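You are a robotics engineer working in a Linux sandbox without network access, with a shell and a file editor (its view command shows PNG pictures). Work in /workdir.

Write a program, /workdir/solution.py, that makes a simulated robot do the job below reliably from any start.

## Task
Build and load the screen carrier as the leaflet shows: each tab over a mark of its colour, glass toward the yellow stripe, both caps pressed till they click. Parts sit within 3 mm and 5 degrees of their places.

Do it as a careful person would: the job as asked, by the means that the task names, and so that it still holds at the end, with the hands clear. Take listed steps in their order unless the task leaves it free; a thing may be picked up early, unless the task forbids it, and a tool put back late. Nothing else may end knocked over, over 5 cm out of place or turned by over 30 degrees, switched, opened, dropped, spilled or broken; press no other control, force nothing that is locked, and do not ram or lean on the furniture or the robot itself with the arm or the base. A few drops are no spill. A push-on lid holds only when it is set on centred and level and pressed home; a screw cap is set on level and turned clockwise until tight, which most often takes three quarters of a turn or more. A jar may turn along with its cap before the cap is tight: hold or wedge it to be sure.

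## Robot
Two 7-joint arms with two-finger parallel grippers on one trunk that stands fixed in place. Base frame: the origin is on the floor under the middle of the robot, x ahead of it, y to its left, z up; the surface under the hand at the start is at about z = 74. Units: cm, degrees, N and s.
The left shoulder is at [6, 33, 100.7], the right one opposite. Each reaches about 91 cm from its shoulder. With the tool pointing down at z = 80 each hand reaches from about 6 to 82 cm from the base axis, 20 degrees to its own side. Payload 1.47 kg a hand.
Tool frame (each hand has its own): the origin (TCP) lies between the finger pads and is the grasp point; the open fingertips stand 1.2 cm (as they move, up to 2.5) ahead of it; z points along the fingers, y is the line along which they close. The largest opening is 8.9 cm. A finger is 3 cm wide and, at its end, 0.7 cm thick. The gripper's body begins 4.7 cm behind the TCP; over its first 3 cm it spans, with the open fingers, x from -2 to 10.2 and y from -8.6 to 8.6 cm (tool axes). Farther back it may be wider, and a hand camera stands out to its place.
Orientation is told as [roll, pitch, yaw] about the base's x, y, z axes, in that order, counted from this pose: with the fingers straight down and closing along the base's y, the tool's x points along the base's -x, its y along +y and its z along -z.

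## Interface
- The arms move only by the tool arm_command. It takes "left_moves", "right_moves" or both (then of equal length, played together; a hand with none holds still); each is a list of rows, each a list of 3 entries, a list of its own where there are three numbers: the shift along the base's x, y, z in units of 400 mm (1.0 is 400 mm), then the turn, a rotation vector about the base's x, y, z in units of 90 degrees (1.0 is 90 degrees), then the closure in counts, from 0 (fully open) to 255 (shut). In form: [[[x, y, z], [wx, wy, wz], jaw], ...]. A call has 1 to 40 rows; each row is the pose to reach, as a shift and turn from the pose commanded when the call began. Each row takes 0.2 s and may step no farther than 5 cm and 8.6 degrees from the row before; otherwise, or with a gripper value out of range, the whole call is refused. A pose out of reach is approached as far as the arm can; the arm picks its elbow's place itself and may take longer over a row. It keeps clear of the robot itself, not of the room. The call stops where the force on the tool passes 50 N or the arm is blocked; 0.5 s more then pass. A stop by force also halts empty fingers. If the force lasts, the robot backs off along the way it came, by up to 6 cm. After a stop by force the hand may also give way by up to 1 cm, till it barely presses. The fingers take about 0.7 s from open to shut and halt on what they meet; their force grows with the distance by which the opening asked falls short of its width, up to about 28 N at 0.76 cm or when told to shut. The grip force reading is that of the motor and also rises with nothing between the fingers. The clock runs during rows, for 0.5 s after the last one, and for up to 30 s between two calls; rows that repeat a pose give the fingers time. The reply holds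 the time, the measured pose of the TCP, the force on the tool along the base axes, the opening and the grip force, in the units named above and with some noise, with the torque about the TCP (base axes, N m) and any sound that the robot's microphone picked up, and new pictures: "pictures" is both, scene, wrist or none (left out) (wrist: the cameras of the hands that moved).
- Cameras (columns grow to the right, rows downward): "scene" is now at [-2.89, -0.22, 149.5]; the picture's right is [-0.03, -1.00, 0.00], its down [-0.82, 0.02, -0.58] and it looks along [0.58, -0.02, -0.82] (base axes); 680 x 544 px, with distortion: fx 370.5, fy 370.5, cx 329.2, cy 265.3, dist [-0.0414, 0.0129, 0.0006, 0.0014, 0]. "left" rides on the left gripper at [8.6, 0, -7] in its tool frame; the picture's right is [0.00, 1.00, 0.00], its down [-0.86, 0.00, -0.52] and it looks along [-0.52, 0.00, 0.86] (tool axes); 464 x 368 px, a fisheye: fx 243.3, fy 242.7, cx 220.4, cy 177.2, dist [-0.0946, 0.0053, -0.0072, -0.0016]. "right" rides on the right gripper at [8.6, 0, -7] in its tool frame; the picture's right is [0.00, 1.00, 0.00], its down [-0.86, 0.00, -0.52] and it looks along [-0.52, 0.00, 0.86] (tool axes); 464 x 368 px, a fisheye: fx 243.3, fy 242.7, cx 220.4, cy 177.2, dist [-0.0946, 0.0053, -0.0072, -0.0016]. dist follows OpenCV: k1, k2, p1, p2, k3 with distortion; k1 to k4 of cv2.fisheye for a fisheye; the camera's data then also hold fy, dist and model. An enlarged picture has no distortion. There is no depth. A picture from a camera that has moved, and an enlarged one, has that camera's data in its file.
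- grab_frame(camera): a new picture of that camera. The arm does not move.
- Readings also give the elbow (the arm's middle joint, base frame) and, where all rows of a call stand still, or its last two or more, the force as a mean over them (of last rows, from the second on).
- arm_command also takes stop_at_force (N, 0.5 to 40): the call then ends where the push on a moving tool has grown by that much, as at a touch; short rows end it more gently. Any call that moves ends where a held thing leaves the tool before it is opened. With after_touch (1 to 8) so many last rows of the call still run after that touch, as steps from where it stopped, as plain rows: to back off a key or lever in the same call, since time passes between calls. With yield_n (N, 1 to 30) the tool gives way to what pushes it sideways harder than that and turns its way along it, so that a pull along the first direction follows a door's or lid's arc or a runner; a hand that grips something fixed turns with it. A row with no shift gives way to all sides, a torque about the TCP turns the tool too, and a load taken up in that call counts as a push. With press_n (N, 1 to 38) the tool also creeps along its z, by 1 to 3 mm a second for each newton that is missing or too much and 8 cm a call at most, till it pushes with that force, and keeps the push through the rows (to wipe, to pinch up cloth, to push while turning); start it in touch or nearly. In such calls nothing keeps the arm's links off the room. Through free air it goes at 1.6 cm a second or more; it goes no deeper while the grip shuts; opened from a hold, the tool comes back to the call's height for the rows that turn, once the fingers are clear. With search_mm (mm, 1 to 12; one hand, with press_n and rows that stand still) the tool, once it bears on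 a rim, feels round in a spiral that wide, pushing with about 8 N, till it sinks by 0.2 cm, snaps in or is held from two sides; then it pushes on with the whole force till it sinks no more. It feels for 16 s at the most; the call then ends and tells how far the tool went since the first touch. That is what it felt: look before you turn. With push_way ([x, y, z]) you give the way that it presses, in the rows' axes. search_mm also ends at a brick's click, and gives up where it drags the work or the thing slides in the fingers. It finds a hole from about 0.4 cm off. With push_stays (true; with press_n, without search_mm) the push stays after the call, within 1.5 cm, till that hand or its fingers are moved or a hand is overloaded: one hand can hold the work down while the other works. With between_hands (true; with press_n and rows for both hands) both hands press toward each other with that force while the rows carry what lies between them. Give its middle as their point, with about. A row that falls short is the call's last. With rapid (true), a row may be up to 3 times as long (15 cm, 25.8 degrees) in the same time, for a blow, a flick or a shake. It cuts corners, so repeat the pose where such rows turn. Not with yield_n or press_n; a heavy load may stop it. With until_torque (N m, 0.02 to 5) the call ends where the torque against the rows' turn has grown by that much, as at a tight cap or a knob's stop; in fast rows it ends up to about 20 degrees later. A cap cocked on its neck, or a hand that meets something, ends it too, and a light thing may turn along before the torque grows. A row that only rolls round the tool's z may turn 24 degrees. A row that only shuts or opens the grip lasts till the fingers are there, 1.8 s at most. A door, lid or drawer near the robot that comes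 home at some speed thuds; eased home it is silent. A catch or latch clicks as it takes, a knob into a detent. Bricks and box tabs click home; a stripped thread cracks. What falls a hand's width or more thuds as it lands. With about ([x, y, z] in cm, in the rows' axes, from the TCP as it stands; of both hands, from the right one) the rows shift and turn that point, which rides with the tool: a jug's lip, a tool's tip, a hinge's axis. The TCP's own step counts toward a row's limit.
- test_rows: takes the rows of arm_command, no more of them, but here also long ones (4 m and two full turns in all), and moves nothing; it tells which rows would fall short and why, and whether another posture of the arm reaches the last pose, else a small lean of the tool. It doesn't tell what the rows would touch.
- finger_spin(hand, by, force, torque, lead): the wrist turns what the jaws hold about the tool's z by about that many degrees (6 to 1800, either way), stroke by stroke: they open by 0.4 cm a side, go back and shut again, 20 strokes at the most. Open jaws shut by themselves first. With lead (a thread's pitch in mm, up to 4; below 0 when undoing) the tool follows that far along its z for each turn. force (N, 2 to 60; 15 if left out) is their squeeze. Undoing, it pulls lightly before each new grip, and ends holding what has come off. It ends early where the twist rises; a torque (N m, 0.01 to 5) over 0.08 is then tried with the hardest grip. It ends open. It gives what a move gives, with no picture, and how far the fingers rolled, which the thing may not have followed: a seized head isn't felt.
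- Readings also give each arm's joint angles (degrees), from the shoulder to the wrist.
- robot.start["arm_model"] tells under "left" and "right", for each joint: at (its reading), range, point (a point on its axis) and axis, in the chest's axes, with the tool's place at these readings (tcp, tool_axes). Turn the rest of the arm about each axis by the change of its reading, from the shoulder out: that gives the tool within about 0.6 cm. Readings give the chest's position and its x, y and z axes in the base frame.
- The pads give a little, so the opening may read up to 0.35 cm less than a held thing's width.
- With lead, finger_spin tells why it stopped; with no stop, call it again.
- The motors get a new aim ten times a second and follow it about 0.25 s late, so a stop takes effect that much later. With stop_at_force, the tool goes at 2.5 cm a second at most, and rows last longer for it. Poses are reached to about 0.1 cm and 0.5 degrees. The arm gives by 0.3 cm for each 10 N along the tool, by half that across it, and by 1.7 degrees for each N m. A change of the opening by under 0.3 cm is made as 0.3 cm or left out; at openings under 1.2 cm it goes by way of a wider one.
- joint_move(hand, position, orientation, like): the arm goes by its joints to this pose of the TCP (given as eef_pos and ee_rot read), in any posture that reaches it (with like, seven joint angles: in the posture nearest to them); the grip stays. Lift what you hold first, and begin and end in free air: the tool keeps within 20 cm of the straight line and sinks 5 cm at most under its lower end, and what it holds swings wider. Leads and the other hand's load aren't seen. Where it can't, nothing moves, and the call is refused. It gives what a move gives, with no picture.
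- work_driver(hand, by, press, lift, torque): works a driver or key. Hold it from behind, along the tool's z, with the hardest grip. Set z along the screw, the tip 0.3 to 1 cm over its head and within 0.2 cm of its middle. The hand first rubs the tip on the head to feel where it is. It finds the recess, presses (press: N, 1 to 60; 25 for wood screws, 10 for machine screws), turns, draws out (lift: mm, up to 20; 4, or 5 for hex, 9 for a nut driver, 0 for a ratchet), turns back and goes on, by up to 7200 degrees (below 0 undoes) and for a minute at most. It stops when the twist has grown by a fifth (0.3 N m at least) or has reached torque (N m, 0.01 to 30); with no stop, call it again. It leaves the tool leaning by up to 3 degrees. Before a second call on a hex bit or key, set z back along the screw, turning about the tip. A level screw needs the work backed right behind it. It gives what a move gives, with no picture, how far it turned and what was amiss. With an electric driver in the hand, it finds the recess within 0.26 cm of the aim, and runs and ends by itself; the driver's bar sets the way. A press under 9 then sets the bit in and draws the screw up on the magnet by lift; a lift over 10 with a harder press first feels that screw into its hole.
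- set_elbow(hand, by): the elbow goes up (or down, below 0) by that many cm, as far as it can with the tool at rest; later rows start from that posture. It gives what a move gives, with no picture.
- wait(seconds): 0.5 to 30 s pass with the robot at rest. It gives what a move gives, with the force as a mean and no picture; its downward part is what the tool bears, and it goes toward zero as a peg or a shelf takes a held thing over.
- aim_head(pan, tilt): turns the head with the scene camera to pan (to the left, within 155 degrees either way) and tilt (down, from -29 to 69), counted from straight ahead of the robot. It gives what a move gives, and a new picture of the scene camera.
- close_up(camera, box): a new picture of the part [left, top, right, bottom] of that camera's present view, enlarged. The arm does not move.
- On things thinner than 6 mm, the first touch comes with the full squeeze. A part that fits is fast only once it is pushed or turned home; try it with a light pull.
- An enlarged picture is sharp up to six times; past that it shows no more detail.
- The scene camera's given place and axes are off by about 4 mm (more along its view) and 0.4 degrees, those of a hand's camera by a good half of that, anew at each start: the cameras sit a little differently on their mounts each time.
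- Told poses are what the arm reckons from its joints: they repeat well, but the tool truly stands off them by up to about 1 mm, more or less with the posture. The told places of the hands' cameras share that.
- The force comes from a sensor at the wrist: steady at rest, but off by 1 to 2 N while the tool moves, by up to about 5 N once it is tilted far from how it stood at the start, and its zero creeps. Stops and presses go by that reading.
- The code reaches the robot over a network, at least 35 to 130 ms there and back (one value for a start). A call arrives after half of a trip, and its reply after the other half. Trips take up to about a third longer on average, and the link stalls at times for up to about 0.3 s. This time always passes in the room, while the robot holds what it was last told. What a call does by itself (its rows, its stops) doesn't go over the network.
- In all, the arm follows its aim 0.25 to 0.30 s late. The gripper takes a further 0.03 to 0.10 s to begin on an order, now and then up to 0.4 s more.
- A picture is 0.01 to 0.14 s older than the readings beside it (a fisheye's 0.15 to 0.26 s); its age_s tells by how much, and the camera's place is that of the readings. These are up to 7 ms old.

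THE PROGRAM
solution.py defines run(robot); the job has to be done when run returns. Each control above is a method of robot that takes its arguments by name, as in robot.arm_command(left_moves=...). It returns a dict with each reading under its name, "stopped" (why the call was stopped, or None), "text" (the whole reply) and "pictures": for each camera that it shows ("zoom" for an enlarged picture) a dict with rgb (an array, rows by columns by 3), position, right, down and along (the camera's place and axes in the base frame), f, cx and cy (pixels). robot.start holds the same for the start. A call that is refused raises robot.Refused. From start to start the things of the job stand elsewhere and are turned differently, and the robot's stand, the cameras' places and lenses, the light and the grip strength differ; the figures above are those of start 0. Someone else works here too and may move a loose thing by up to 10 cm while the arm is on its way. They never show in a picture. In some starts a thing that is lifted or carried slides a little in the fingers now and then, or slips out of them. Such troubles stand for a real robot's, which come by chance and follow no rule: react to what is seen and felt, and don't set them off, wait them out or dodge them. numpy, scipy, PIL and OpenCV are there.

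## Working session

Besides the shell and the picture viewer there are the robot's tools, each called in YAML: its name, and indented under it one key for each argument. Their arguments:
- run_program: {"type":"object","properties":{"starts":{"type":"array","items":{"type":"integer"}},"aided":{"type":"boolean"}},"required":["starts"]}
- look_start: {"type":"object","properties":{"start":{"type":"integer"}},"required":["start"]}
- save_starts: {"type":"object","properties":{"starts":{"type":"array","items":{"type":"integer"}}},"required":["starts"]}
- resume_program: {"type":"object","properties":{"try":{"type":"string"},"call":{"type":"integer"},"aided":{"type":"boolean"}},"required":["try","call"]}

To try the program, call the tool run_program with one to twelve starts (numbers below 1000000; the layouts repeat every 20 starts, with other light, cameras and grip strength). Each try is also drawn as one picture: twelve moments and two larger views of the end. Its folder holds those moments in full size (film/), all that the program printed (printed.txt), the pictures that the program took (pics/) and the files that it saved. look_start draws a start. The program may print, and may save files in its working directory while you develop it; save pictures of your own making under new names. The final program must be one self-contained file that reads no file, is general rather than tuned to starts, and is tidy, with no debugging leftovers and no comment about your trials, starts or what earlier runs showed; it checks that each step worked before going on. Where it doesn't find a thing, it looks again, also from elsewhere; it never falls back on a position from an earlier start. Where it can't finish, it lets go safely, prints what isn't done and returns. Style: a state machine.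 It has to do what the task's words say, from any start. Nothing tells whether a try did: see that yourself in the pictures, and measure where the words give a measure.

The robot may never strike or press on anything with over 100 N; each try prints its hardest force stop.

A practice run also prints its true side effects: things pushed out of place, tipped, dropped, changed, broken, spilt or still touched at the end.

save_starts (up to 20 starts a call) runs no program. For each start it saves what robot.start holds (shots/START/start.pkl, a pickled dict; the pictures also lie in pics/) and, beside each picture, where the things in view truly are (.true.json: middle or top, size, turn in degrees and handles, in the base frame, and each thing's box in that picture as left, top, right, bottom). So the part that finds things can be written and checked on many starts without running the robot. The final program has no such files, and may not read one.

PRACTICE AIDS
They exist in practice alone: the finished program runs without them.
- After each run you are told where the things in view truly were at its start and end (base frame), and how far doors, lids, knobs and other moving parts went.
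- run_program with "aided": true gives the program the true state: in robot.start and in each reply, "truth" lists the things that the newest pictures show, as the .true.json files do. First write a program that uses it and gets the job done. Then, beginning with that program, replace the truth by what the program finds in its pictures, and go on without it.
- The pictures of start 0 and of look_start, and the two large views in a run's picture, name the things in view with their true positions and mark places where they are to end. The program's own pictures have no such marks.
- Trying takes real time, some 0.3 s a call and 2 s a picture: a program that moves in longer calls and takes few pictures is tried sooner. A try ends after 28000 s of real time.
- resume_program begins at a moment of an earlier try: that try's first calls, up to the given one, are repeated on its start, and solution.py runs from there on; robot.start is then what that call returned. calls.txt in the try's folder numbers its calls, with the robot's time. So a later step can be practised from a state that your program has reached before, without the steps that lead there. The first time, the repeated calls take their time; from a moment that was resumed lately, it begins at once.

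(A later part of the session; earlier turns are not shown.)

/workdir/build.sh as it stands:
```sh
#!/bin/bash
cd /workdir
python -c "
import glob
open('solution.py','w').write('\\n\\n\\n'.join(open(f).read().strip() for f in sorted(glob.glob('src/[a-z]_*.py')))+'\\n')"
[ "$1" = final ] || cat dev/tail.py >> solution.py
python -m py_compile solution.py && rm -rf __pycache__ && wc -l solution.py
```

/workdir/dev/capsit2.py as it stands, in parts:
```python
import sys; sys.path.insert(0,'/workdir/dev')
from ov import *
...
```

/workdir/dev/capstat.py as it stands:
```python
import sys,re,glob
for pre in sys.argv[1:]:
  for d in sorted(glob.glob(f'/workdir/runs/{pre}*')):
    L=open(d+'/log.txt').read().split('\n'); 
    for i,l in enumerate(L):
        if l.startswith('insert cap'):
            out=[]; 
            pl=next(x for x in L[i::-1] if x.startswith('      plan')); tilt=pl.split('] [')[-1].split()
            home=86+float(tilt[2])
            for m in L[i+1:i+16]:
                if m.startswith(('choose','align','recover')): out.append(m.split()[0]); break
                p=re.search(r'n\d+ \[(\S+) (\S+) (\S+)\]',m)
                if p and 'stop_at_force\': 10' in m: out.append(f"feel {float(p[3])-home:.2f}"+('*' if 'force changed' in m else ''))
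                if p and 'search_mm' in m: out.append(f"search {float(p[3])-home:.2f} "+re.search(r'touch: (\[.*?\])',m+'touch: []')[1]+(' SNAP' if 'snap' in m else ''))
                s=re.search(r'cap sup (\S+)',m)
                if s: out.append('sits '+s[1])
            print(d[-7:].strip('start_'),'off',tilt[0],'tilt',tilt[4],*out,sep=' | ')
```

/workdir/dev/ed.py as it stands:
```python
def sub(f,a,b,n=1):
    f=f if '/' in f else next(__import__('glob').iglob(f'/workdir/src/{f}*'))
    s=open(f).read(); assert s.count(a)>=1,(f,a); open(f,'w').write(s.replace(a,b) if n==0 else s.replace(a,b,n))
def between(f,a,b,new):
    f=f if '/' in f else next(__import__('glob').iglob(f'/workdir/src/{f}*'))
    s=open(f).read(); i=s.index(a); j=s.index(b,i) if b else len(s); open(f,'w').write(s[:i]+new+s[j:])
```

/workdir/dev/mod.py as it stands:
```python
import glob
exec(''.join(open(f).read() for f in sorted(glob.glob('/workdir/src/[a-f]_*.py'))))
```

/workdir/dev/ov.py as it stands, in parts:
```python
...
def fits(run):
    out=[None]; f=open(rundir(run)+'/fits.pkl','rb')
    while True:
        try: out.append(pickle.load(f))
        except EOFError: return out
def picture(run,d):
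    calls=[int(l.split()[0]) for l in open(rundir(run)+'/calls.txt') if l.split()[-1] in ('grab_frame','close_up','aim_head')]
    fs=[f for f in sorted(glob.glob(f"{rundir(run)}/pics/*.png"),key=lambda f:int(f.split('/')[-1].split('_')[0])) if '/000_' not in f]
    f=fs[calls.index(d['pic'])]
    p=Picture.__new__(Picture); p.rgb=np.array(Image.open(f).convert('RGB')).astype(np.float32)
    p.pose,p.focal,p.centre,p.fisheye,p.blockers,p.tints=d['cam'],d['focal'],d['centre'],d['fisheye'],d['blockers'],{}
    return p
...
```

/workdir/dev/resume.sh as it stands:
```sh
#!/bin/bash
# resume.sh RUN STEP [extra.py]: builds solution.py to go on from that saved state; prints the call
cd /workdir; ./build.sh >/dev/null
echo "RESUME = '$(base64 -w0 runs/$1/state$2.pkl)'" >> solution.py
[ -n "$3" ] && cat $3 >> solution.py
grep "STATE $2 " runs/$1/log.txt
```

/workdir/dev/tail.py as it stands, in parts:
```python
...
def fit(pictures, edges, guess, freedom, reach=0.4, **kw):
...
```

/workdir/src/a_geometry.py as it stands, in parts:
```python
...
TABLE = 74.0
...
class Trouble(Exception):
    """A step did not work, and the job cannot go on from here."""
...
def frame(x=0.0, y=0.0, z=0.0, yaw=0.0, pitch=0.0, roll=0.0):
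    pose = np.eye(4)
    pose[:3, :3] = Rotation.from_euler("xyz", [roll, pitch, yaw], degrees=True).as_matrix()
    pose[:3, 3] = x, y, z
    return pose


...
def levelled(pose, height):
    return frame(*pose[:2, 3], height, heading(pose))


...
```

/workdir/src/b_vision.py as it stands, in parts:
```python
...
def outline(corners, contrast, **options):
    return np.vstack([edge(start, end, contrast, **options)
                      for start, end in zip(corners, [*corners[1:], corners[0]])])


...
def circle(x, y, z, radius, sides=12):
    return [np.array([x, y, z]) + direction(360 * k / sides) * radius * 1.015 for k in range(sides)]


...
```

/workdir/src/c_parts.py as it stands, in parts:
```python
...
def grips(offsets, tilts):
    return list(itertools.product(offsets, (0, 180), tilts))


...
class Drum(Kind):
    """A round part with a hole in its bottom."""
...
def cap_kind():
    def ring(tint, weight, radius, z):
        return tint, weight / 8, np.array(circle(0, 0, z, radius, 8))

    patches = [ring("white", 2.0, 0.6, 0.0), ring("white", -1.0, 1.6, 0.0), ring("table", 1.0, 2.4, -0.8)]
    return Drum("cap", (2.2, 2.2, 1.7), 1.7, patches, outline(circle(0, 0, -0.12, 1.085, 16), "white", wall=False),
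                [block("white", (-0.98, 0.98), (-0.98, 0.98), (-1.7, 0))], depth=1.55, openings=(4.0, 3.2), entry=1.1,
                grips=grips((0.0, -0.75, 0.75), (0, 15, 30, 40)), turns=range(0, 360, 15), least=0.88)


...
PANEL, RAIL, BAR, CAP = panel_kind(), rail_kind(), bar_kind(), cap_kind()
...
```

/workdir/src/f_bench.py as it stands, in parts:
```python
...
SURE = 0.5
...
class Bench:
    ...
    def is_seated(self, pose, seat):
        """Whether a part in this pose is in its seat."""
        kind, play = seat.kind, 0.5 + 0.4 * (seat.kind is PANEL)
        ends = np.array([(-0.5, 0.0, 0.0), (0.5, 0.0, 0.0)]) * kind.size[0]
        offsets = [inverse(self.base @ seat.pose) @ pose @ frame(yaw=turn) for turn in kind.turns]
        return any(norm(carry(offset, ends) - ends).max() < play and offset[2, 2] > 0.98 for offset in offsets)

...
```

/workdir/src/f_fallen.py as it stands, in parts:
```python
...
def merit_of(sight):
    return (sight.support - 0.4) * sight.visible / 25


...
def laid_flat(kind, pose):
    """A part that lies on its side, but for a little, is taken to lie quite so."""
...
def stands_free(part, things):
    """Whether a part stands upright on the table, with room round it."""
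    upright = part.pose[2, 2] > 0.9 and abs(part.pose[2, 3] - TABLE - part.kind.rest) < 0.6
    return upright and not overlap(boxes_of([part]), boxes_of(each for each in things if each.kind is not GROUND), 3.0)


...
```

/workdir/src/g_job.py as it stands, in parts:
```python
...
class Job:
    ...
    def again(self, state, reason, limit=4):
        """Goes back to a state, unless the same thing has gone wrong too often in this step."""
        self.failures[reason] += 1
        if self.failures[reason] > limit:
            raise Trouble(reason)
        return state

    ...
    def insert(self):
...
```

```bash
cd /workdir && cat src/e_rescue.py && python dev/capstat.py 043 044 | cut -c1-170
```

```text
# ---------------------------------------------------------------- grips on a part that lies or is held any way round

HANDOVER = 6.0
MEETING_HEIGHT = TABLE + 32.0


@dataclass
class Grips:
    """Grips on one part, or a single one."""
    tools: np.ndarray       # the tool's pose in the part's frame as the fingers close
    holds: np.ndarray       # the same once they have turned the part square to them
    spans: np.ndarray       # what lies between the fingers
    openings: np.ndarray
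    costs: np.ndarray

    def __getitem__(self, picks):
        return Grips(*(each[picks] for each in vars(self).values()))

    def best(self, costs, count):
        """The cheapest, with these costs added."""
        return replace(self, costs=self.costs + costs)[np.argsort(self.costs + costs)[:count]]

    def sweep(self, pose, backs):
        """The hand's boxes on its way in to each grip."""
        return [each for back in backs for each in hand_boxes(pose @ self.tools @ frame(z=-back), self.openings)]

    def closed(self, pose):
        return finger_boxes(pose @ self.tools, self.spans)


def usual_grips(kind):
    return np.array([frame(yaw=turn) @ grip_pose(offset, kind.depth, yaw, tilt)
                     for offset, yaw, tilt in kind.grips for turn in kind.turns])


def cap_grips():
    """Across any diameter and from any side."""
    rows = []
    for yaw, tilt, offset, depth in itertools.product(range(0, 360, 15), range(-180, 180, 15), (-0.7, 0, 0.7), (0.4, 0.8)):
        tool = frame(0.0, 0.0, -CAP.size[2] / 2, yaw, tilt) @ frame(offset, 0.0, FINGERTIP - depth) @ DOWN
        rows.append((tool, tool, CAP.size[1], CAP.size[1] + 1.5, abs(tilt) / 60 + abs(offset) + 2 * (0.8 - depth)))
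    return Grips(*map(np.array, zip(*rows)))


@cache
def all_grips(kind):
    """Across the faces from all round the rim, even a little askew, and across the edges from either side."""
    if kind is CAP:
        return cap_grips()
    length, width, height = kind.size
    along = np.linspace(-1, 1, 9) * max(0.0, length / 2 - 1.5)
    up = np.linspace(-1, 1, 3) * max(0.0, height / 2 - 1.2)
    rims = [(frame(), along), (frame(z=-height, pitch=180.0), along),
            *((frame(end * length / 2, 0.0, -height / 2, pitch=90.0 * end), up) for end in (-1, 1))]
    rows = [(tool, tool, width, width + 1.3, 0.0) for tool in usual_grips(kind)]
    for (rim, offsets), depth, yaw, tilt, askew in itertools.product(
            rims, {kind.depth, min(kind.depth, 1.3)}, (0, 180), range(-60, 61, 20), (-25, 0, 25)):
        opening = width + 1.3 + depth * np.tan(np.radians(abs(askew)))
        cost = 1.5 * (1 - depth / kind.depth) + abs(tilt) / 50 + abs(askew) / 15
        for offset in np.unique(offsets):
            hold = grip_pose(offset, depth, yaw, tilt)
            tool = frame(z=-depth / 2, roll=askew) @ frame(z=depth / 2) @ hold
            rows.append((rim @ tool, rim @ hold, width, opening, cost + 0.1 * abs(offset)))
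    for side, beyond, yaw, tilt, offset in itertools.product(
            (-90, 90), (-0.05, 0.8), (0, 180), range(-30, 31, 15), np.unique(along)):
        face = frame(z=-height / 2, roll=side) @ frame(z=width / 2)
        tool = face @ grip_pose(offset, width + beyond, yaw, tilt) @ frame(z=FINGERTIP - fingertip(height))
        rows.append((tool, tool, height, height + 1.4, 1.0 - beyond + abs(tilt) / 10 + 0.1 * abs(offset)))
    grips = Grips(*map(np.array, zip(*rows)))
    if kind.is_screen:
        grips = grips[overlap(grips.closed(np.eye(4)), [(np.eye(4), *box(kind.tab, 0.0, -1.6, 2.0, 2.9, 2.0))]) == 0]
    return grips[overlap(grips.sweep(np.eye(4), [0.0]), boxes_of([Part(kind, np.eye(4))]), 0.1) == 0]


def other(hand):
    return next(each for each in SHOULDERS if each != hand)


@dataclass
class Goal:
    """A seat to be filled, and the boxes of what stands round it."""
    kind: Kind
    pose: np.ndarray
    obstacles: list

    def directly(self, hand, holds):
        """The cost of setting the part in from each of these holds."""
        kind, tools = self.kind, self.pose @ holds
        tilt = np.degrees(np.arccos(np.clip(-holds[:, 2, 2], -1, 1)))
        offset = np.abs((holds @ (0.0, 0.0, 1.5, 1.0))[:, 0])
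        unfit = (np.abs(holds[:, 1, 1]) < 0.85) | (tilt > 42.0) | (offset > 0.35 * kind.size[0])
        clash, usual = (overlap(hand_boxes(each, kind.openings[1]), self.obstacles)
                        for each in (tools, self.pose @ usual_grips(kind)[:1]))
        return (np.maximum(strain(hand, tools), strain(hand, raised(tools, kind.entry + HOVER)))
                + IMPOSSIBLE * unfit + 15 * np.maximum(0.0, clash - usual) ** 2 + tilt / 20 + (offset / kind.size[0] * 6) ** 2)

    @property
    def least_cost(self):
        return min(self.directly(hand, usual_grips(self.kind)).min() for hand in SHOULDERS)

    def outlook(self, hand, grips):
        """The cost of getting the part in from each of these grips, directly or by way of the other hand."""
        options = [self.directly(hand, frame(yaw=turn) @ grips.holds) for turn in self.kind.turns]
        takers = usual_grips(self.kind)
        costs = self.directly(other(hand), takers)
        for k, turn in itertools.product(np.argsort(costs)[:8], self.kind.turns):
            taker = hand_boxes(frame(yaw=turn) @ takers[k], self.kind.size[1] + 2.0)
            options.append(HANDOVER + costs[k] + 5 * overlap(hand_boxes(grips.holds, grips.openings), taker, 1.0))
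        return np.minimum(np.min(options, axis=0), 3 * HANDOVER)


def plan_salvage(goal, pose, obstacles, tried):
    """The hand and the grip with which to take up a part that lies in this pose."""
    grips, options = all_grips(goal.kind), []
    for hand in SHOULDERS:
        tools = pose @ grips.tools
        costs = np.maximum(strain(hand, tools), strain(hand, tools @ frame(z=-5.0))) + 3 * (1 + tools[:, 2, 2]) ** 2
        costs += sum(8.0 * (np.abs(tools - tool).max(axis=(1, 2)) < 1.0) for tool in tried)
        near = grips.best(costs, 900)
        near = near.best(6 * overlap(near.sweep(pose, (0.0, 2.0, 5.0)) + near.closed(pose), obstacles, 0.25), 200)
        descent = near.sweep(raised(pose, 3.0), [5.0]) + near.sweep(raised(pose, 7.0), [5.0])
        near = near.best(6 * overlap(descent, obstacles + boxes_of([Part(goal.kind, pose)]), 0.5), 100)
        outlook = righting(near.holds)[1] if goal.kind is CAP else goal.outlook(hand, near)
        options.append((hand, near.best(outlook, 1)[0]))
    return min(options, key=lambda option: option[1].costs)


@dataclass
class Push:
    cost: float
    hand: str
    tool: np.ndarray        # where the fingers start from
    opening: float
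    shift: np.ndarray


def pushes(part, things, tried):
    """For each end of the part and each of some lengths, the freest way to push it so far.

    The backs of shut fingers would ride over a thin edge, so that is raked with one finger's pad.
    """
    (length, _, height), obstacles, body = part.kind.size, boxes_of(things), boxes_of([part])
    opening, lean, turns = (4.0, -10.0, (90, 270)) if np.ptp(corners_of(body)[:, 2]) < 0.6 else (0.0, 0.0, range(0, 360, 90))
    nearest = corners_of(boxes_of(each for each in things if each.kind in (BASE, HOLDER, RACK)))[:, 0].min()
    middle = frame(*carry(part.pose, (0.0, 0.0, -height / 2)), heading(part.pose))
    swerves = np.array([middle @ frame(y=aside, yaw=yaw) @ inverse(middle) for aside in (0, -0.5, 0.5) for yaw in (0, -6, 6)])
    for end, far in itertools.product((-1, 1), (5.0, 9.0, 13.0, 17.0)):
        ahead, options = bearing(-end * part.pose[:3, 0]), []
        spots = carry(part.pose, [(end * length / 2, 0.0, -share * height) for share in (0.25, 0.5, 0.75)])
        tools = np.array([frame(*spot, ahead) @ frame(x=-back, pitch=lean) @ frame(x=opening / 2) @ grip_pose(0.0, 0.0, yaw, tilt)
                          for spot in spots for back in (1.6, 2.4) for yaw in turns for tilt in range(-30, 31, 15)])
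        awkward = 10 * overlap(hand_boxes(tools, opening), body, 0.3) + 10 * (1 + tools[:, 2, 2])
        awkward += 1.5 * np.abs(tools[:, :3, 0] @ direction(ahead))
        awkward += 0.4 * norm(tools[:, :3, 3] + FINGERTIP * tools[:, :3, 2] - spots[1])
        awkward += sum(8.0 * (norm((tools - tool)[:, :3, 3]) < 4.0) for tool in tried)
        for veer in (-20, -10, 0, 10, 20):
            shift = far * direction(ahead + veer)
            stations = np.array([frame(*each) for each in np.linspace(0.0, shift, int(far))])
            jam = overlap(boxes_of([part], stations[:, None] @ swerves), obstacles, -0.2).min(axis=1)
            path = stations[:, None] @ tools
            costs = awkward + 30 * overlap(hand_boxes(path, opening), obstacles, 0.1).max(axis=0)
            costs += 40 * (jam.max() - jam[0]) + abs(veer) / 15 + 0.15 * far
            costs += IMPOSSIBLE * (part.pose[0, 3] + shift[0] < nearest + 3.0 and shift[0] < 0)
            for hand in SHOULDERS:
                total = costs + strain(hand, path[[0, -1]]).max(axis=0)
                options.append(Push(total.min(), hand, tools[total.argmin()], opening, shift))
        yield min(options, key=lambda push: push.cost)


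def plan_push(goal, part, things, tried, limit):
    """A push that brings a hemmed-in part to where it is easier to grip, or None if that costs over the limit."""
    best = None
    for push in sorted(pushes(part, things, tried), key=lambda push: push.cost):
        if push.cost + HANDOVER < limit:
            cost = push.cost + plan_salvage(goal, shifted(part.pose, push.shift), boxes_of(things), [])[1].costs
            if cost < limit:
                best, limit = replace(push, cost=cost), cost
    return best


def ways_out(arm, span, things):
    """Ways to draw the load from where it lies, the freest first: each a shift along a line and one straight up."""
    tool, part = arm.aim, arm.aim @ arm.load.pose
    leans = [direction(angle) * lean + (0.0, 0.0, 1.0) for angle in range(0, 360, 45) for lean in (0.5, 1.5, 5.0)]
    lengthwise = [side * part[:3, 0] + (0.0, 0.0, 0.05) for side in (-1, 1)]
    lines = unit([(0.0, 0.0, 1.0), -tool[:3, 2], part[:3, 2], *lengthwise, *leans])
    ways = np.array([(line * length, (0.0, 0.0, max(1.0, 8.0 - line[2] * length)))
                     for line in lines[lines[:, 2] > 0.0] for length in (2.0, 5.0, 9.0, 14.0)])
    costs = 0.1 * norm(ways).sum(axis=1)
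    rails = boxes_of(thing for thing in things if thing.kind is RAIL)   # they come off the panels at a touch
    for leg, share in itertools.product((0, 1), np.linspace(0.1, 1.0, 10)):
        tools = stacked([tool[:3, :3]] * len(ways), tool[:3, 3] + leg * ways[:, 0] + share * ways[:, leg])
        moving = boxes_of([arm.load], tools) + hand_boxes(tools, span)
        clash = overlap(moving, boxes_of(things), 0.1) + 5 * overlap(moving, rails, 0.3)
        costs += 0.1 * norm(ways[:, leg]) * (clash + 0.1 * strain(arm.hand, tools))
    return ways[np.argsort(costs)]


def plan_handover(goal, hand, load, span, ahead):
    """The grip by which the other hand takes the part over, and the part's pose in the air, about so far ahead."""
    giver, taker = inverse(load.pose), other(hand)
    giving = hand_boxes(giver, min(FULL_OPENING, span + 2.0))
    grips = all_grips(goal.kind)
    grips = grips[(np.abs(grips.tools[:, 1, 1]) > 0.99) & (grips.costs < 2.0)]
    grips.openings = grips.spans + 2.0
    grips = grips.best(5 * overlap(grips.sweep(np.eye(4), (0.0, 4.0, 9.0)), giving, 1.5), 400)
    grips = grips.best(goal.outlook(taker, grips), 10)
    turns = Rotation.random(2500, random_state=0).as_matrix()
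    poses = np.concatenate([stacked(turns, (ahead + x, 0.0, MEETING_HEIGHT)) for x in (-5.0, 2.0)])

    def awkward(hand, tools):
        side = np.sign(SHOULDERS[hand][1])
        crossing = np.maximum(0.0, 10.0 - side * (tools @ (0.0, 0.0, -WRIST_BACK, 1.0))[:, 1])
        return (strain(hand, tools) + strain(hand, tools @ frame(z=-12.0)) + crossing
                + 6 * (1 - tools[:, :3, 2] @ unit((0.2, -side, -0.9))) ** 2)

    costs = np.array([cost + awkward(taker, poses @ tool) for tool, cost in zip(grips.tools, grips.costs)])
    costs += awkward(hand, poses @ giver)
    picks = np.unravel_index(np.argsort(costs, axis=None)[:400], costs.shape)
    grips, poses, costs = grips[picks[0]], poses[picks[1]], costs[picks]
    for aside in np.sign(SHOULDERS[taker][1]) * np.array([0.0, 8.0, 16.0, 24.0]):
        coming = inverse(poses) @ frame(y=aside) @ poses @ grips.tools @ frame(z=-12.0)
        costs += overlap(hand_boxes(coming, grips.openings), giving + boxes_of([Part(goal.kind, np.eye(4))]), 4.0)
    return replace(grips[costs.argmin()], costs=costs.min()), poses[costs.argmin()]


def plan_set_down(arm, attitude, things, ahead):
    """The easiest free spot and heading for the tool in this attitude, with the load just over the table."""
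    spots = [(ahead + x, y, 0.0) for x in np.arange(-3.0, 13.0, 3.0) for y in np.arange(-48.0, 49.0, 3.0)]
    lowest = corners_of(boxes_of([arm.load], attitude) + hand_boxes(attitude, arm.opening))[:, 2].min()
    tools = [frame(z=TABLE + 0.3 - lowest, yaw=yaw) @ attitude for yaw in range(0, 360, 30)]
    tools = np.array([shifted(tool, spot) for tool in tools for spot in spots])
    obstacles = boxes_of(things)
    clash = overlap(boxes_of([arm.load], tools), obstacles, 5.0) + overlap(hand_boxes(tools, 4.0), obstacles, 2.5)
    return tools[np.argmin(strain(arm.hand, tools) + clash + 0.05 * norm((tools - arm.pose)[:, :3, 3]))]


def righting(holds):
    """For each hold on a cap, the tool's tilt that sets it down most nearly upright, and what is then amiss."""
    tools = np.array([frame(pitch=tilt) @ DOWN for tilt in range(-70, 71, 5)])
    caps = tools[:, None] @ inverse(holds)
    floors = np.array([corners_of(hand_boxes(tool, CAP.size[1]))[:, 2].min() for tool in tools])
    falls = carry(caps, CAP.rim(0) + CAP.rim(-1))[..., 2].min(axis=-1) - floors[:, None]
    costs = np.degrees(np.arccos(np.clip(caps[..., 2, 2], -1, 1))) / 15 + 3 * np.maximum(0.0, falls)
    return tools[costs.argmin(axis=0)], costs.min(axis=0)
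100 | off | 0.0 | tilt | 0.0 | feel 0.14 | sits 0.91
100 | off | 0.0 | tilt | 0.0 | feel 0.15 | sits 0.91
101 | off | 0.0 | tilt | 0.0 | feel 0.10 | sits 0.97
101 | off | 0.0 | tilt | 15.0 | feel 0.00 | sits 0.94
102 | off | 0.0 | tilt | 0.0 | feel 0.97* | search 0.11 [-0.05, 0.01, -0.85] | sits 1.00
102 | off | 0.6 | tilt | 15.0 | feel -0.01 | sits 0.91
103 | off | 0.0 | tilt | 0.0 | feel 0.09 | sits 0.94
103 | off | 0.0 | tilt | 15.0 | feel 0.80* | search 0.03 [0.02, -0.04, -0.8] | sits 0.97
104 | off | 0.0 | tilt | 15.0 | feel 0.95* | search 0.11 [0.01, -0.12, -0.85] | sits 0.97
104 | off | 0.0 | tilt | 0.0 | feel 0.08 | sits 0.94
105 | off | 0.0 | tilt | 0.0 | feel 0.09 | sits 0.94
105 | off | 0.0 | tilt | 0.0 | feel 0.13 | sits 1.00
106 | off | 0.0 | tilt | 0.0 | feel 0.11 | sits 0.84
106 | off | 0.0 | tilt | 0.0 | feel 0.11 | sits 0.88
107 | off | -0.2 | tilt | 15.0 | feel 0.01 | sits 0.94
107 | off | 1.2 | tilt | 30.0 | feel 0.79* | search -0.03 [0.04, 0.06, -0.83] | sits 1.00
109 | off | -0.6 | tilt | 15.0 | feel 1.02* | search 0.02 [-0.03, -0.09, -0.02] | sits 0.81
109 | off | 0.0 | tilt | 0.0 | feel 0.12 | sits 0.91
77 | off | 0.0 | tilt | 0.0 | feel 1.07* | search 0.11 [-0.57, 0.13, -0.95] | sits 0.56
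77 | off | 0.6 | tilt | 15.0 | feel 0.98* | search 0.06 [-0.5, 0.07, -0.94] | sits 0.69
108 | off | -0.6 | tilt | 15.0 | feel 0.97* | search 0.00 [-0.33, -0.31, -0.02] | sits 0.91
108 | off | 0.0 | tilt | 0.0 | feel 0.93* | search 0.06 [-0.16, -0.33, -0.01] | sits 0.91
110 | off | -1.4 | tilt | 15.0 | feel 0.03 | sits 0.84
110 | off | 0.0 | tilt | 0.0 | feel 0.92* | search 0.09 [-0.04, -0.01, -0.79] | sits 0.94
111 | off | -0.3 | tilt | 15.0 | feel 0.07 | sits 0.94
111 | off | -2.4 | tilt | 40.0 | feel 0.94* | search -0.08 [-0.54, -0.75, -0.17] | recover
112 | off | 0.0 | tilt | 0.0 | feel 0.83* | search 0.01 [-0.08, -0.13, -0.81] | sits 0.41 | recover
113 | off | 0.0 | tilt | 0.0 | feel 1.06* | search 1.06 [0.04, 0.16, 0.02] | align
113 | off | 0.0 | tilt | 0.0 | feel 1.01* | search 0.10 [0.13, -0.05, -0.78] | sits 0.59
113 | off | 0.0 | tilt | 0.0 | feel -0.04 | sits 0.72
114 | off | 0.0 | tilt | 0.0 | feel 0.18 | sits 0.91
114 | off | 0.0 | tilt | 0.0 | feel 0.88* | search 0.07 [-0.11, -0.01, -0.81] | sits 0.94
115 | off | -0.6 | tilt | 15.0 | feel 0.85* | search 0.00 [-0.24, -0.17, -0.02] | sits 0.84
115 | off | 0.0 | tilt | 0.0 | feel 0.93* | search 0.13 [-0.04, 0.0, -0.83] | sits 0.97
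116 | off | 0.0 | tilt | 0.0 | feel 1.02* | search 0.11 [-0.09, -0.06, -0.94] | sits 0.91
116 | off | 1.2 | tilt | 40.0 | feel 0.07 | sits 1.00
118 | off | 0.0 | tilt | 0.0 | feel 0.07 | sits 1.00
118 | off | 0.0 | tilt | 0.0 | feel 0.21 | sits 0.88
119 | off | 0.0 | tilt | 0.0 | feel 0.07 | sits 1.00
119 | off | 0.0 | tilt | 0.0 | feel 1.05* | search 0.11 [-0.29, 0.22, -0.94] | sits 0.88
```

```bash
cd /workdir && cat > /tmp/e2.py <<'EOF'
import sys; sys.path.insert(0,'/workdir/dev')
from ed import *
sub('c_parts','''grips=grips((0.0, -0.75, 0.75), (0, 15, 30, 40)), turns''','''grips=leaning, turns''')
sub('c_parts','''    return Drum("cap"''','''    leaning = [(offset, 0, tilt) for offset in (0.0, -0.75, 0.75) for tilt in (0, 15, 30, 40) if offset * tilt < 20]
    return Drum("cap"''')
EOF
python /tmp/e2.py; dev/resume.sh 044_start112 12
```

```text
STATE 12 call 372
```

resume_program:
  try: "044_start112"
  call: 372
  aided: true

```text
start 112: the program ran to its end; ended at 1073 s after 108 calls; force stops 0; side effects: none; picture: runs/047_start112/film.png
truly, at the start (base frame, cm): carrier base middle [65.4, 11.5, 74.8], turned 171.0 degrees; ribbed side panel middle [71.5, 41.5, 77.8], turned -92.0 degrees; notched cross rail middle [71.3, 34.2, 77.3], turned -2.0 degrees; ribbed side panel middle [71.4, 37.7, 77.8], turned -92.0 degrees; notched cross rail middle [71.2, 30.4, 77.3], turned -2.0 degrees; keeper bar middle [66.1, 56.9, 74.5], turned -31.0 degrees; green-tabbed screen middle [72.0, -15.6, 78.9], turned -99.0 degrees; green-tabbed screen middle [63.4, -14.2, 78.9], turned -99.0 degrees; green-tabbed screen middle [77.7, -16.5, 78.9], turned 81.0 degrees; purple-tabbed screen middle [60.5, -13.7, 79.0], turned -99.0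 degrees; purple-tabbed screen middle [69.1, -15.1, 79.0], turned 81.0 degrees; red-tabbed screen middle [66.2, -14.7, 79.1], turned -99.0 degrees; red-tabbed screen middle [74.8, -16.0, 79.1], turned -99.0 degrees; locking cap middle [87.5, -15.6, 74.8], turned 68.0 degrees; locking cap middle [66.2, -29.4, 74.8], turned 106.0 degrees; slotted screen holder middle [69.1, -15.1, 75.1], turned -99.0 degrees
truly, at the end (base frame, cm): carrier base middle [59.2, 11.6, 74.8], turned 171.0 degrees; ribbed side panel middle [67.6, 10.3, 77.9], turned 171.0 degrees; notched cross rail middle [58.0, 2.3, 82.6], turned -9.0 degrees; ribbed side panel middle [51.1, 12.9, 77.9], turned -9.0 degrees; notched cross rail middle [60.8, 20.9, 82.6], turned -9.0 degrees; keeper bar middle [59.5, 11.5, 83.7], turned -9.0 degrees; green-tabbed screen middle [60.1, 16.3, 79.9], turned 171.0 degrees; green-tabbed screen middle [60.4, 18.8, 79.9], turned 171.0 degrees; green-tabbed screen middle [59.7, 14.0, 79.9], turned 171.0 degrees; purple-tabbed screen middle [59.0, 9.2, 80.0], turned 171.0 degrees; purple-tabbed screen middle [59.3, 11.6, 80.0], turned 171.0 degrees; red-tabbed screen middle [58.6, 6.9, 80.1], turned 171.0 degrees; red-tabbed screen middle [58.2, 4.5, 80.1], turned 171.0 degrees; locking cap middle [87.5, -15.6, 74.8], turned 68.0 degrees; locking cap middle [58.0, 2.3, 85.2], turned -40.0 degrees
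Stopped because the cap is lost from sight. Not done: cap, cap
```

```bash
cd /workdir && grep -A200 "^recover" runs/047_start112/log.txt | grep -v "^    #" | cut -c1-250 | head -30; cat dev/capshow.py; ls dev
```

```text
recover cap step 12
      locate case1 sup 0.60 of 166 at [58.1 2.3 86.0 -102.6 -2.0 -2.3] truth [-0.02 -0.08 0.03] tilt 0 own 3
      search pic412 cap 1.7s 1.03[87.4 -15.6 0.0] 0.69[87.6 30.6 0.0] 0.65[90.0 5.0 0.0] 0.64[46.8 25.2 0.0] 0.63[90.4 -3.4 0.0] 0.63[47.0 -18.2 0.0] 0.63[91.0 -8.0 0.0] 0.60[89.8 31.2 0.0] 0.60[89.4 17.8 0.0] 0.59[89.0 23.6 0.0] 0.58[50.4 -4.4 0.0] 
      locate case2 sup 0.60 of 167 at [58.1 2.3 86.0 77.9 1.6 2.2] truth [0.02 0.07 0.03] tilt 0 own 3
      search pic427 cap 1.8s 1.03[87.4 -15.6 0.0] 0.69[87.6 30.6 0.0] 0.65[90.0 5.0 0.0] 0.65[46.8 25.2 0.0] 0.64[47.0 -18.2 0.0] 0.63[90.4 -3.4 0.0] 0.62[91.2 -9.2 0.0] 0.60[89.8 31.2 0.0] 0.59[89.0 23.8 0.0] 0.59[89.6 17.8 0.0] 0.58[90.0 9.6 0.0] 0
      locate case3 sup 0.62 of 26 at [58.0 3.2 76.0 78.5 1.7 1.9] truth [-1.19 0.12 10.03] tilt 0 own 3
      search pic441 cap 1.9s 1.03[87.4 -15.6 0.0] 0.69[87.6 30.6 0.0] 0.65[46.8 25.2 0.0] 0.65[90.0 5.0 0.0] 0.63[47.0 -18.2 0.0] 0.63[90.4 -3.4 0.0] 0.63[91.0 -8.0 0.0] 0.60[89.8 31.2 0.0] 0.60[89.0 23.6 0.0] 0.59[89.6 17.8 0.0] 0.58[90.0 9.6 0.0] 0
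      locate case4 sup 0.34 of 313 at [45.8 -10.7 75.4 48.6 -3.2 -7.1] truth [18.35 -1.68 9.50] tilt 0 own 8
      search pic454 cap 1.8s 1.03[87.4 -15.6 0.0] 0.69[87.6 30.6 0.0] 0.66[46.8 25.2 0.0] 0.65[90.0 5.0 0.0] 0.65[47.0 -18.2 0.0] 0.63[90.4 -3.4 0.0] 0.62[91.0 -8.0 0.0] 0.60[89.8 31.2 0.0] 0.59[89.6 17.8 0.0] 0.59[89.0 23.6 0.0] 0.58[50.4 -4.4 0.0] 
      locate case5 sup 0.59 of 215 at [58.0 2.3 86.0 -100.1 -1.7 2.9] truth [-0.03 -0.05 0.02] tilt 0 own 3
      search pic469 cap 1.9s 1.03[87.4 -15.6 0.0] 0.69[87.6 30.6 0.0] 0.66[46.8 25.2 0.0] 0.65[90.0 5.0 0.0] 0.64[47.0 -18.2 0.0] 0.63[90.4 -3.4 0.0] 0.62[91.0 -8.0 0.0] 0.60[89.8 31.2 0.0] 0.59[89.0 23.8 0.0] 0.59[89.6 17.8 0.0] 0.58[50.4 -4.4 0.0] 
      locate case6 sup 0.56 of 154 at [58.0 2.3 86.0 79.3 0.7 -0.2] truth [0.02 0.05 0.04] tilt 0 own 1
GIVE UP the cap is lost from sight
import sys; sys.path.insert(0,'/workdir/dev')
from cases import *
def tile(p,pose,size=160,dots=True,r=2.2):
    c=carry(pose,[(0,0,-.85)]); s=size/2/(r*p.focal[0]/norm(c[0]-p.pose[:3,3])); o=p.project(c)[0]
    im=cv2.warpAffine(p.rgb.astype(np.uint8),np.c_[np.eye(2)*s,size/2-s*o],(size,size),flags=cv2.INTER_CUBIC)
    e=CAP.contour; e=e[clean(e,carry(inverse(pose),p.pose[:3,3]))]
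    if dots:
        for x,y in (p.project(carry(pose,e[:,:3]))-o)*s+size/2: cv2.circle(im,(int(x+.5),int(y+.5)),0,(255,0,0),-1)
    return im
if __name__=='__main__':
    ims=[]
    for a in sys.argv[1:]:
        r,cs=a.split(':')
        for c in cs.split(','):
            d=load(f'/workdir/runs/{r}/case{c}.pkl')
            ims+=[tile(p,d['found']) for p in d['pictures'][-4:]]; cv2.putText(ims[-4],c,(4,16),0,.55,(255,0,255),2)
    grid(ims,8)
brief.sh
capshow.py
capsit.py
capsit2.py
capstat.py
cases.py
e1.py
e2.py
e3.py
e4.py
e5.py
e6.py
e7.py
e8.py
ed.py
exp.py
exp2.py
exp3.py
firsts.py
handshow.py
hazard.py
held.py
ins.py
lg.sh
lib0.py
lib1.py
mod.py
montage.py
ov.py
pic.py
reach.py
rect.py
redrop.py
resume.sh
salv.sh
scrstat.py
scrstop.py
sheet.py
show.py
summ.py
surv.py
t_cal.py
t_cal2.py
t_cal3.py
t_cap.py
t_clash.py
t_col.py
t_crowd.py
t_fall.py
t_gain.py
t_hand.py
t_hold.py
t_hook.py
t_lines.py
t_one.py
t_pass.py
t_plan.py
t_plan2.py
t_plan3.py
t_post.py
t_rect.py
t_salv.py
t_scr.py
t_search.py
t_shove.py
t_z.py
tail.py
tally.sh
```

```bash
cd /workdir && grep -l "does not click" runs/0[2-4]*/log.txt; cat > dev/capneg.py <<'EOF'
import sys; sys.path.insert(0,'/workdir/dev')
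from ov import *
import os
ANY=outline(circle(0,0,-0.12,1.085,16),"any",wall=False)
FREE=(0.2,0.1,0.3,0.3,1.0,0.0)
P=[];N=[]
for run in sorted(os.listdir('/workdir/runs')):
    if run[:3] not in ('043','044'): continue
    F=fits(run); first=True
    for k,d in enumerate(F):
        if d and tuple(d['freedom'])==FREE and d['edges'].shape==CAP.edges.shape and np.allclose(d['edges'],CAP.edges):
            p=picture(run,d)
            P.append([fit([p],E,d['guess'],FREE,0.4).support for E in (CAP.edges,ANY,CAP.contour)])
        if d and tuple(d['freedom'])==FREE and d['edges'].shape==BAR.edges.shape and np.allclose(d['edges'],BAR.edges):
            p=picture(run,d)
            for u in (-9.4,9.4):
                s=[fit([p],E,d['pose']@frame(u,0,1.7),FREE,0.4) for E in (CAP.edges,ANY,CAP.contour)]
                if s[0].visible>20: N.append([x.support for x in s])
print(len(P),np.percentile(P,[0,2,5,10,50],axis=0).round(2)); print(len(N),np.percentile(N,[50,90,98,100],axis=0).round(2))
EOF
python dev/capneg.py
```

```text
runs/023_start40/log.txt
runs/023_start42/log.txt
runs/023_start43/log.txt
runs/023_start48/log.txt
runs/023_start49/log.txt
runs/033_start40/log.txt
75 [[0.41 0.69 0.59]
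 [0.58 0.72 0.67]
 [0.68 0.76 0.7 ]
 [0.81 0.84 0.72]
 [0.94 0.94 0.78]]
25 [[0.25 0.47 0.39]
 [0.35 0.58 0.54]
 [0.45 0.65 0.57]
 [0.5  0.68 0.58]]
```

```bash
cd /workdir && cat > /tmp/e3.py <<'EOF'
import sys; sys.path.insert(0,'/workdir/dev')
from ed import *
between('g_job','''            if sight and sight.support > (0.68''','''        raise Trouble(f"the {kind.name} is lost''','''            if not sight or sight.support < SURE or merit_of(sight) < 0.8:
                continue
            if bench.is_seated(laid_flat(kind, sight.pose), self.seat):
                part.pose = sight.pose
                return self.secure
            if merit_of(sight) > 1.5 and (kind is not CAP or sight.support > 0.68):
                part.pose = laid_flat(kind, sight.pose)
                if kind is CAP and stands_free(part, things):
                    part.pose = levelled(part.pose, TABLE + kind.rest)
                    return self.again(self.choose, "the cap cannot be put on")
                return self.again(self.salvage, f"the {kind.name} cannot be taken up again", 10)
''')
EOF
python /tmp/e3.py; grep -B12 -A12 "does not click" runs/033_start40/log.txt | cut -c1-200 | head -60;  dev/resume.sh 044_start112 12
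```

```text
      fit7 pic377 cap sup 0.91 of 32 moved [0.01 -0.00 0.09 -0.00 0.20 -0.00] at [58.78 -4.17 86.09 7.01] truth [0.14 0.16 -0.04] -31.0 tilt 0
secure cap step 12
    #378 t864 r n6 [58.85 -4.33 89.53] [0.3 -0.2 74.9] F [-0.1 0.1 0.5] M [-0.02 -0.01 -0.01] o 0.0     
    #379 t866 r n4 [58.88 -4.34 88.51] [0.3 -0.1 74.9] F [-0.5 0.1 1.1] M [-0.03 -0.03 -0.01] o 0.0   {'stop_at_force': 6.0} row 4 (right hand): force changed by as much as was asked; the command 
    #380 t866 r n2 [58.92 -4.31 88.50] [0.1 -0.3 74.9] F [-1.1 -0.4 7.4] M [0.00 0.03 0.00] o 0.0     
    #381 t868 r n2 [59.06 -4.27 88.45] [-0.2 -0.5 74.9] F [-1.9 -1.9 14.2] M [-0.02 0.09 0.00] o 0.0     
    #382 t868 r n2 [59.19 -4.18 88.47] [-0.4 -0.7 74.9] F [-2.0 -2.5 20.5] M [-0.02 0.09 0.01] o 0.0     
    #383 t870 r n2 [59.28 -4.14 88.40] [-0.7 -0.9 74.9] F [-1.7 -2.2 24.6] M [-0.06 0.14 0.00] o 0.0     
    #384 t871 r n2 [59.37 -4.08 88.34] [-1.0 -0.9 74.9] F [-2.7 -2.7 30.6] M [-0.12 0.16 0.01] o 0.0     
    #385 t872 r n2 [59.53 -4.04 88.35] [-1.3 -1.0 74.9] F [-2.6 -3.5 36.4] M [-0.18 0.20 0.03] o 0.0     
    #386 t873 r n2 [59.66 -4.00 88.33] [-1.6 -1.2 74.9] F [-2.6 -3.6 42.7] M [-0.29 0.22 0.04] o 0.0     
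    #387 t875 r n7 [58.84 -4.37 89.42] [0.1 -0.2 74.9] F [0.0 0.0 0.7] M [-0.01 0.01 -0.01] o 0.0     
!! AGAIN the cap does not click
check cap step 12
    #388 t876 r n3 [58.83 -4.40 92.51] [0.0 -0.2 75.0] F [0.4 -0.2 0.9] M [0.03 0.07 -0.01] o 8.87     
      fit8 pic389 group sup 0.84 of 268 moved [0.03 0.06 0.00 -0.01 0.00 0.00] at [49.46 -5.25 74.00 7.00] 
      fit9 pic389 cap sup 0.94 of 32 moved [-0.03 -0.00 -0.10 0.00 0.10 0.00] at [58.75 -4.11 85.90 7.00] truth [0.16 0.10 0.05] -31.0 tilt 0
secure cap step 12
    #390 t877 r n3 [58.79 -4.42 89.45] [0.1 -0.1 75.0] F [0.4 0.5 0.8] M [-0.07 0.08 0.00] o 0.0     
    #391 t879 r n4 [58.92 -4.35 88.37] [0.1 -0.2 75.0] F [0.0 -0.4 1.5] M [0.02 -0.01 -0.01] o 0.0   {'stop_at_force': 6.0} row 4 (right hand): force changed by as much as was asked; the command 
    #392 t880 r n2 [58.91 -4.32 88.36] [-0.2 -0.4 75.0] F [-0.6 -0.4 7.7] M [0.01 0.06 -0.01] o 0.0     
    #393 t881 r n2 [58.96 -4.16 88.35] [-0.4 -0.5 75.0] F [-2.6 -0.9 14.3] M [-0.04 0.10 -0.01] o 0.0     
    #394 t882 r n2 [59.12 -4.10 88.35] [-0.6 -0.6 75.0] F [-3.1 -2.2 20.6] M [-0.08 0.12 -0.01] o 0.0     
    #395 t883 r n2 [59.24 -4.10 88.34] [-0.8 -0.8 75.0] F [-3.7 -2.3 27.0] M [-0.12 0.15 -0.01] o 0.0     ['heard: snap']
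    #396 t885 r n5 [58.85 -4.34 89.52] [0.0 -0.2 75.0] F [-0.1 -0.5 0.8] M [0.07 -0.02 -0.01] o 0.0     
STATE 12 call 372
```

resume_program:
  try: "044_start112"
  call: 372
  aided: true

```text
start 112: the program ran to its end; ended at 822 s after 61 calls; force stops 0; side effects: none; picture: runs/048_start112/film.png
truly, at the start (base frame, cm): carrier base middle [65.4, 11.5, 74.8], turned 171.0 degrees; ribbed side panel middle [71.5, 41.5, 77.8], turned -92.0 degrees; notched cross rail middle [71.3, 34.2, 77.3], turned -2.0 degrees; ribbed side panel middle [71.4, 37.7, 77.8], turned -92.0 degrees; notched cross rail middle [71.2, 30.4, 77.3], turned -2.0 degrees; keeper bar middle [66.1, 56.9, 74.5], turned -31.0 degrees; green-tabbed screen middle [72.0, -15.6, 78.9], turned -99.0 degrees; green-tabbed screen middle [63.4, -14.2, 78.9], turned -99.0 degrees; green-tabbed screen middle [77.7, -16.5, 78.9], turned 81.0 degrees; purple-tabbed screen middle [60.5, -13.7, 79.0], turned -99.0 degrees; purple-tabbed screen middle [69.1, -15.1, 79.0], turned 81.0 degrees; red-tabbed screen middle [66.2, -14.7, 79.1], turned -99.0 degrees; red-tabbed screen middle [74.8, -16.0, 79.1], turned -99.0 degrees; locking cap middle [87.5, -15.6, 74.8], turned 68.0 degrees; locking cap middle [66.2, -29.4, 74.8], turned 106.0 degrees; slotted screen holder middle [69.1, -15.1, 75.1], turned -99.0 degrees
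truly, at the end (base frame, cm): carrier base middle [59.2, 11.6, 74.8], turned 171.0 degrees; ribbed side panel middle [67.4, 10.4, 77.9], turned 171.0 degrees; notched cross rail middle [57.8, 2.3, 82.6], turned -9.0 degrees; ribbed side panel middle [51.0, 12.9, 77.9], turned -9.0 degrees; notched cross rail middle [60.6, 20.9, 82.6], turned -9.0 degrees; keeper bar middle [59.3, 11.5, 83.7], turned -9.0 degrees; green-tabbed screen middle [60.0, 16.3, 79.9], turned 171.0 degrees; green-tabbed screen middle [60.4, 18.8, 79.9], turned 171.0 degrees; green-tabbed screen middle [59.6, 14.0, 79.9], turned 171.0 degrees; purple-tabbed screen middle [58.9, 9.2, 80.0], turned 171.0 degrees; purple-tabbed screen middle [59.3, 11.6, 80.0], turned 171.0 degrees; red-tabbed screen middle [58.6, 6.9, 80.1], turned 171.0 degrees; red-tabbed screen middle [58.2, 4.5, 80.1], turned 171.0 degrees; locking cap middle [60.6, 20.9, 85.1], turned 135.0 degrees; locking cap middle [57.8, 2.3, 85.1], turned -53.0 degrees
The carrier is built and loaded.
```

```bash
cd /workdir && dev/resume.sh 044_start111 5
```

```text
STATE 5 call 149
```

resume_program:
  try: "044_start111"
  call: 149
  aided: true

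```text
start 111: the program ran to its end; ended at 658 s after 185 calls; force stops 0; side effects: none; picture: runs/049_start111/film.png
truly, at the start (base frame, cm): carrier base middle [65.8, -4.4, 74.8], turned -74.0 degrees; ribbed side panel middle [68.8, 23.6, 77.8], turned -88.0 degrees; notched cross rail middle [69.0, 16.3, 77.3], turned 2.0 degrees; ribbed side panel middle [68.9, 19.8, 77.8], turned -88.0 degrees; notched cross rail middle [69.2, 12.5, 77.3], turned 2.0 degrees; keeper bar middle [60.3, 41.5, 74.5], turned -137.0 degrees; green-tabbed screen middle [73.9, -30.1, 78.9], turned -92.0 degrees; green-tabbed screen middle [65.2, -29.8, 78.9], turned -92.0 degrees; green-tabbed screen middle [79.7, -30.4, 78.9], turned 88.0 degrees; purple-tabbed screen middle [62.3, -29.7, 79.0], turned -92.0 degrees; purple-tabbed screen middle [71.0, -30.0, 79.0], turned 88.0 degrees; red-tabbed screen middle [68.1, -29.9, 79.1], turned -92.0 degrees; red-tabbed screen middle [76.8, -30.3, 79.1], turned -92.0 degrees; locking cap middle [73.4, -45.0, 74.8], turned -8.0 degrees; locking cap middle [56.5, -32.9, 74.8], turned 32.0 degrees
truly, at the end (base frame, cm): carrier base middle [60.5, -5.1, 74.8], turned -75.0 degrees; ribbed side panel middle [62.7, -13.1, 77.9], turned 105.0 degrees; notched cross rail middle [51.4, -7.6, 82.6], turned -75.0 degrees; ribbed side panel middle [58.3, 3.0, 77.9], turned -75.0 degrees; notched cross rail middle [69.5, -2.6, 82.6], turned -75.0 degrees; keeper bar middle [60.5, -5.2, 83.7], turned 105.0 degrees; green-tabbed screen middle [55.9, -6.4, 79.9], turned -75.0 degrees; green-tabbed screen middle [58.2, -5.7, 79.9], turned -75.0 degrees; green-tabbed screen middle [53.5, -7.0, 79.9], turned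 -75.0 degrees; purple-tabbed screen middle [62.8, -4.5, 80.0], turned -75.0 degrees; purple-tabbed screen middle [60.5, -5.1, 80.0], turned -75.0 degrees; red-tabbed screen middle [65.1, -3.8, 80.1], turned -75.0 degrees; red-tabbed screen middle [67.4, -3.2, 80.1], turned -75.0 degrees; locking cap middle [69.5, -2.6, 85.1], turned 53.0 degrees; locking cap middle [51.4, -7.6, 85.1], turned -74.0 degrees
The carrier is built and loaded.
```

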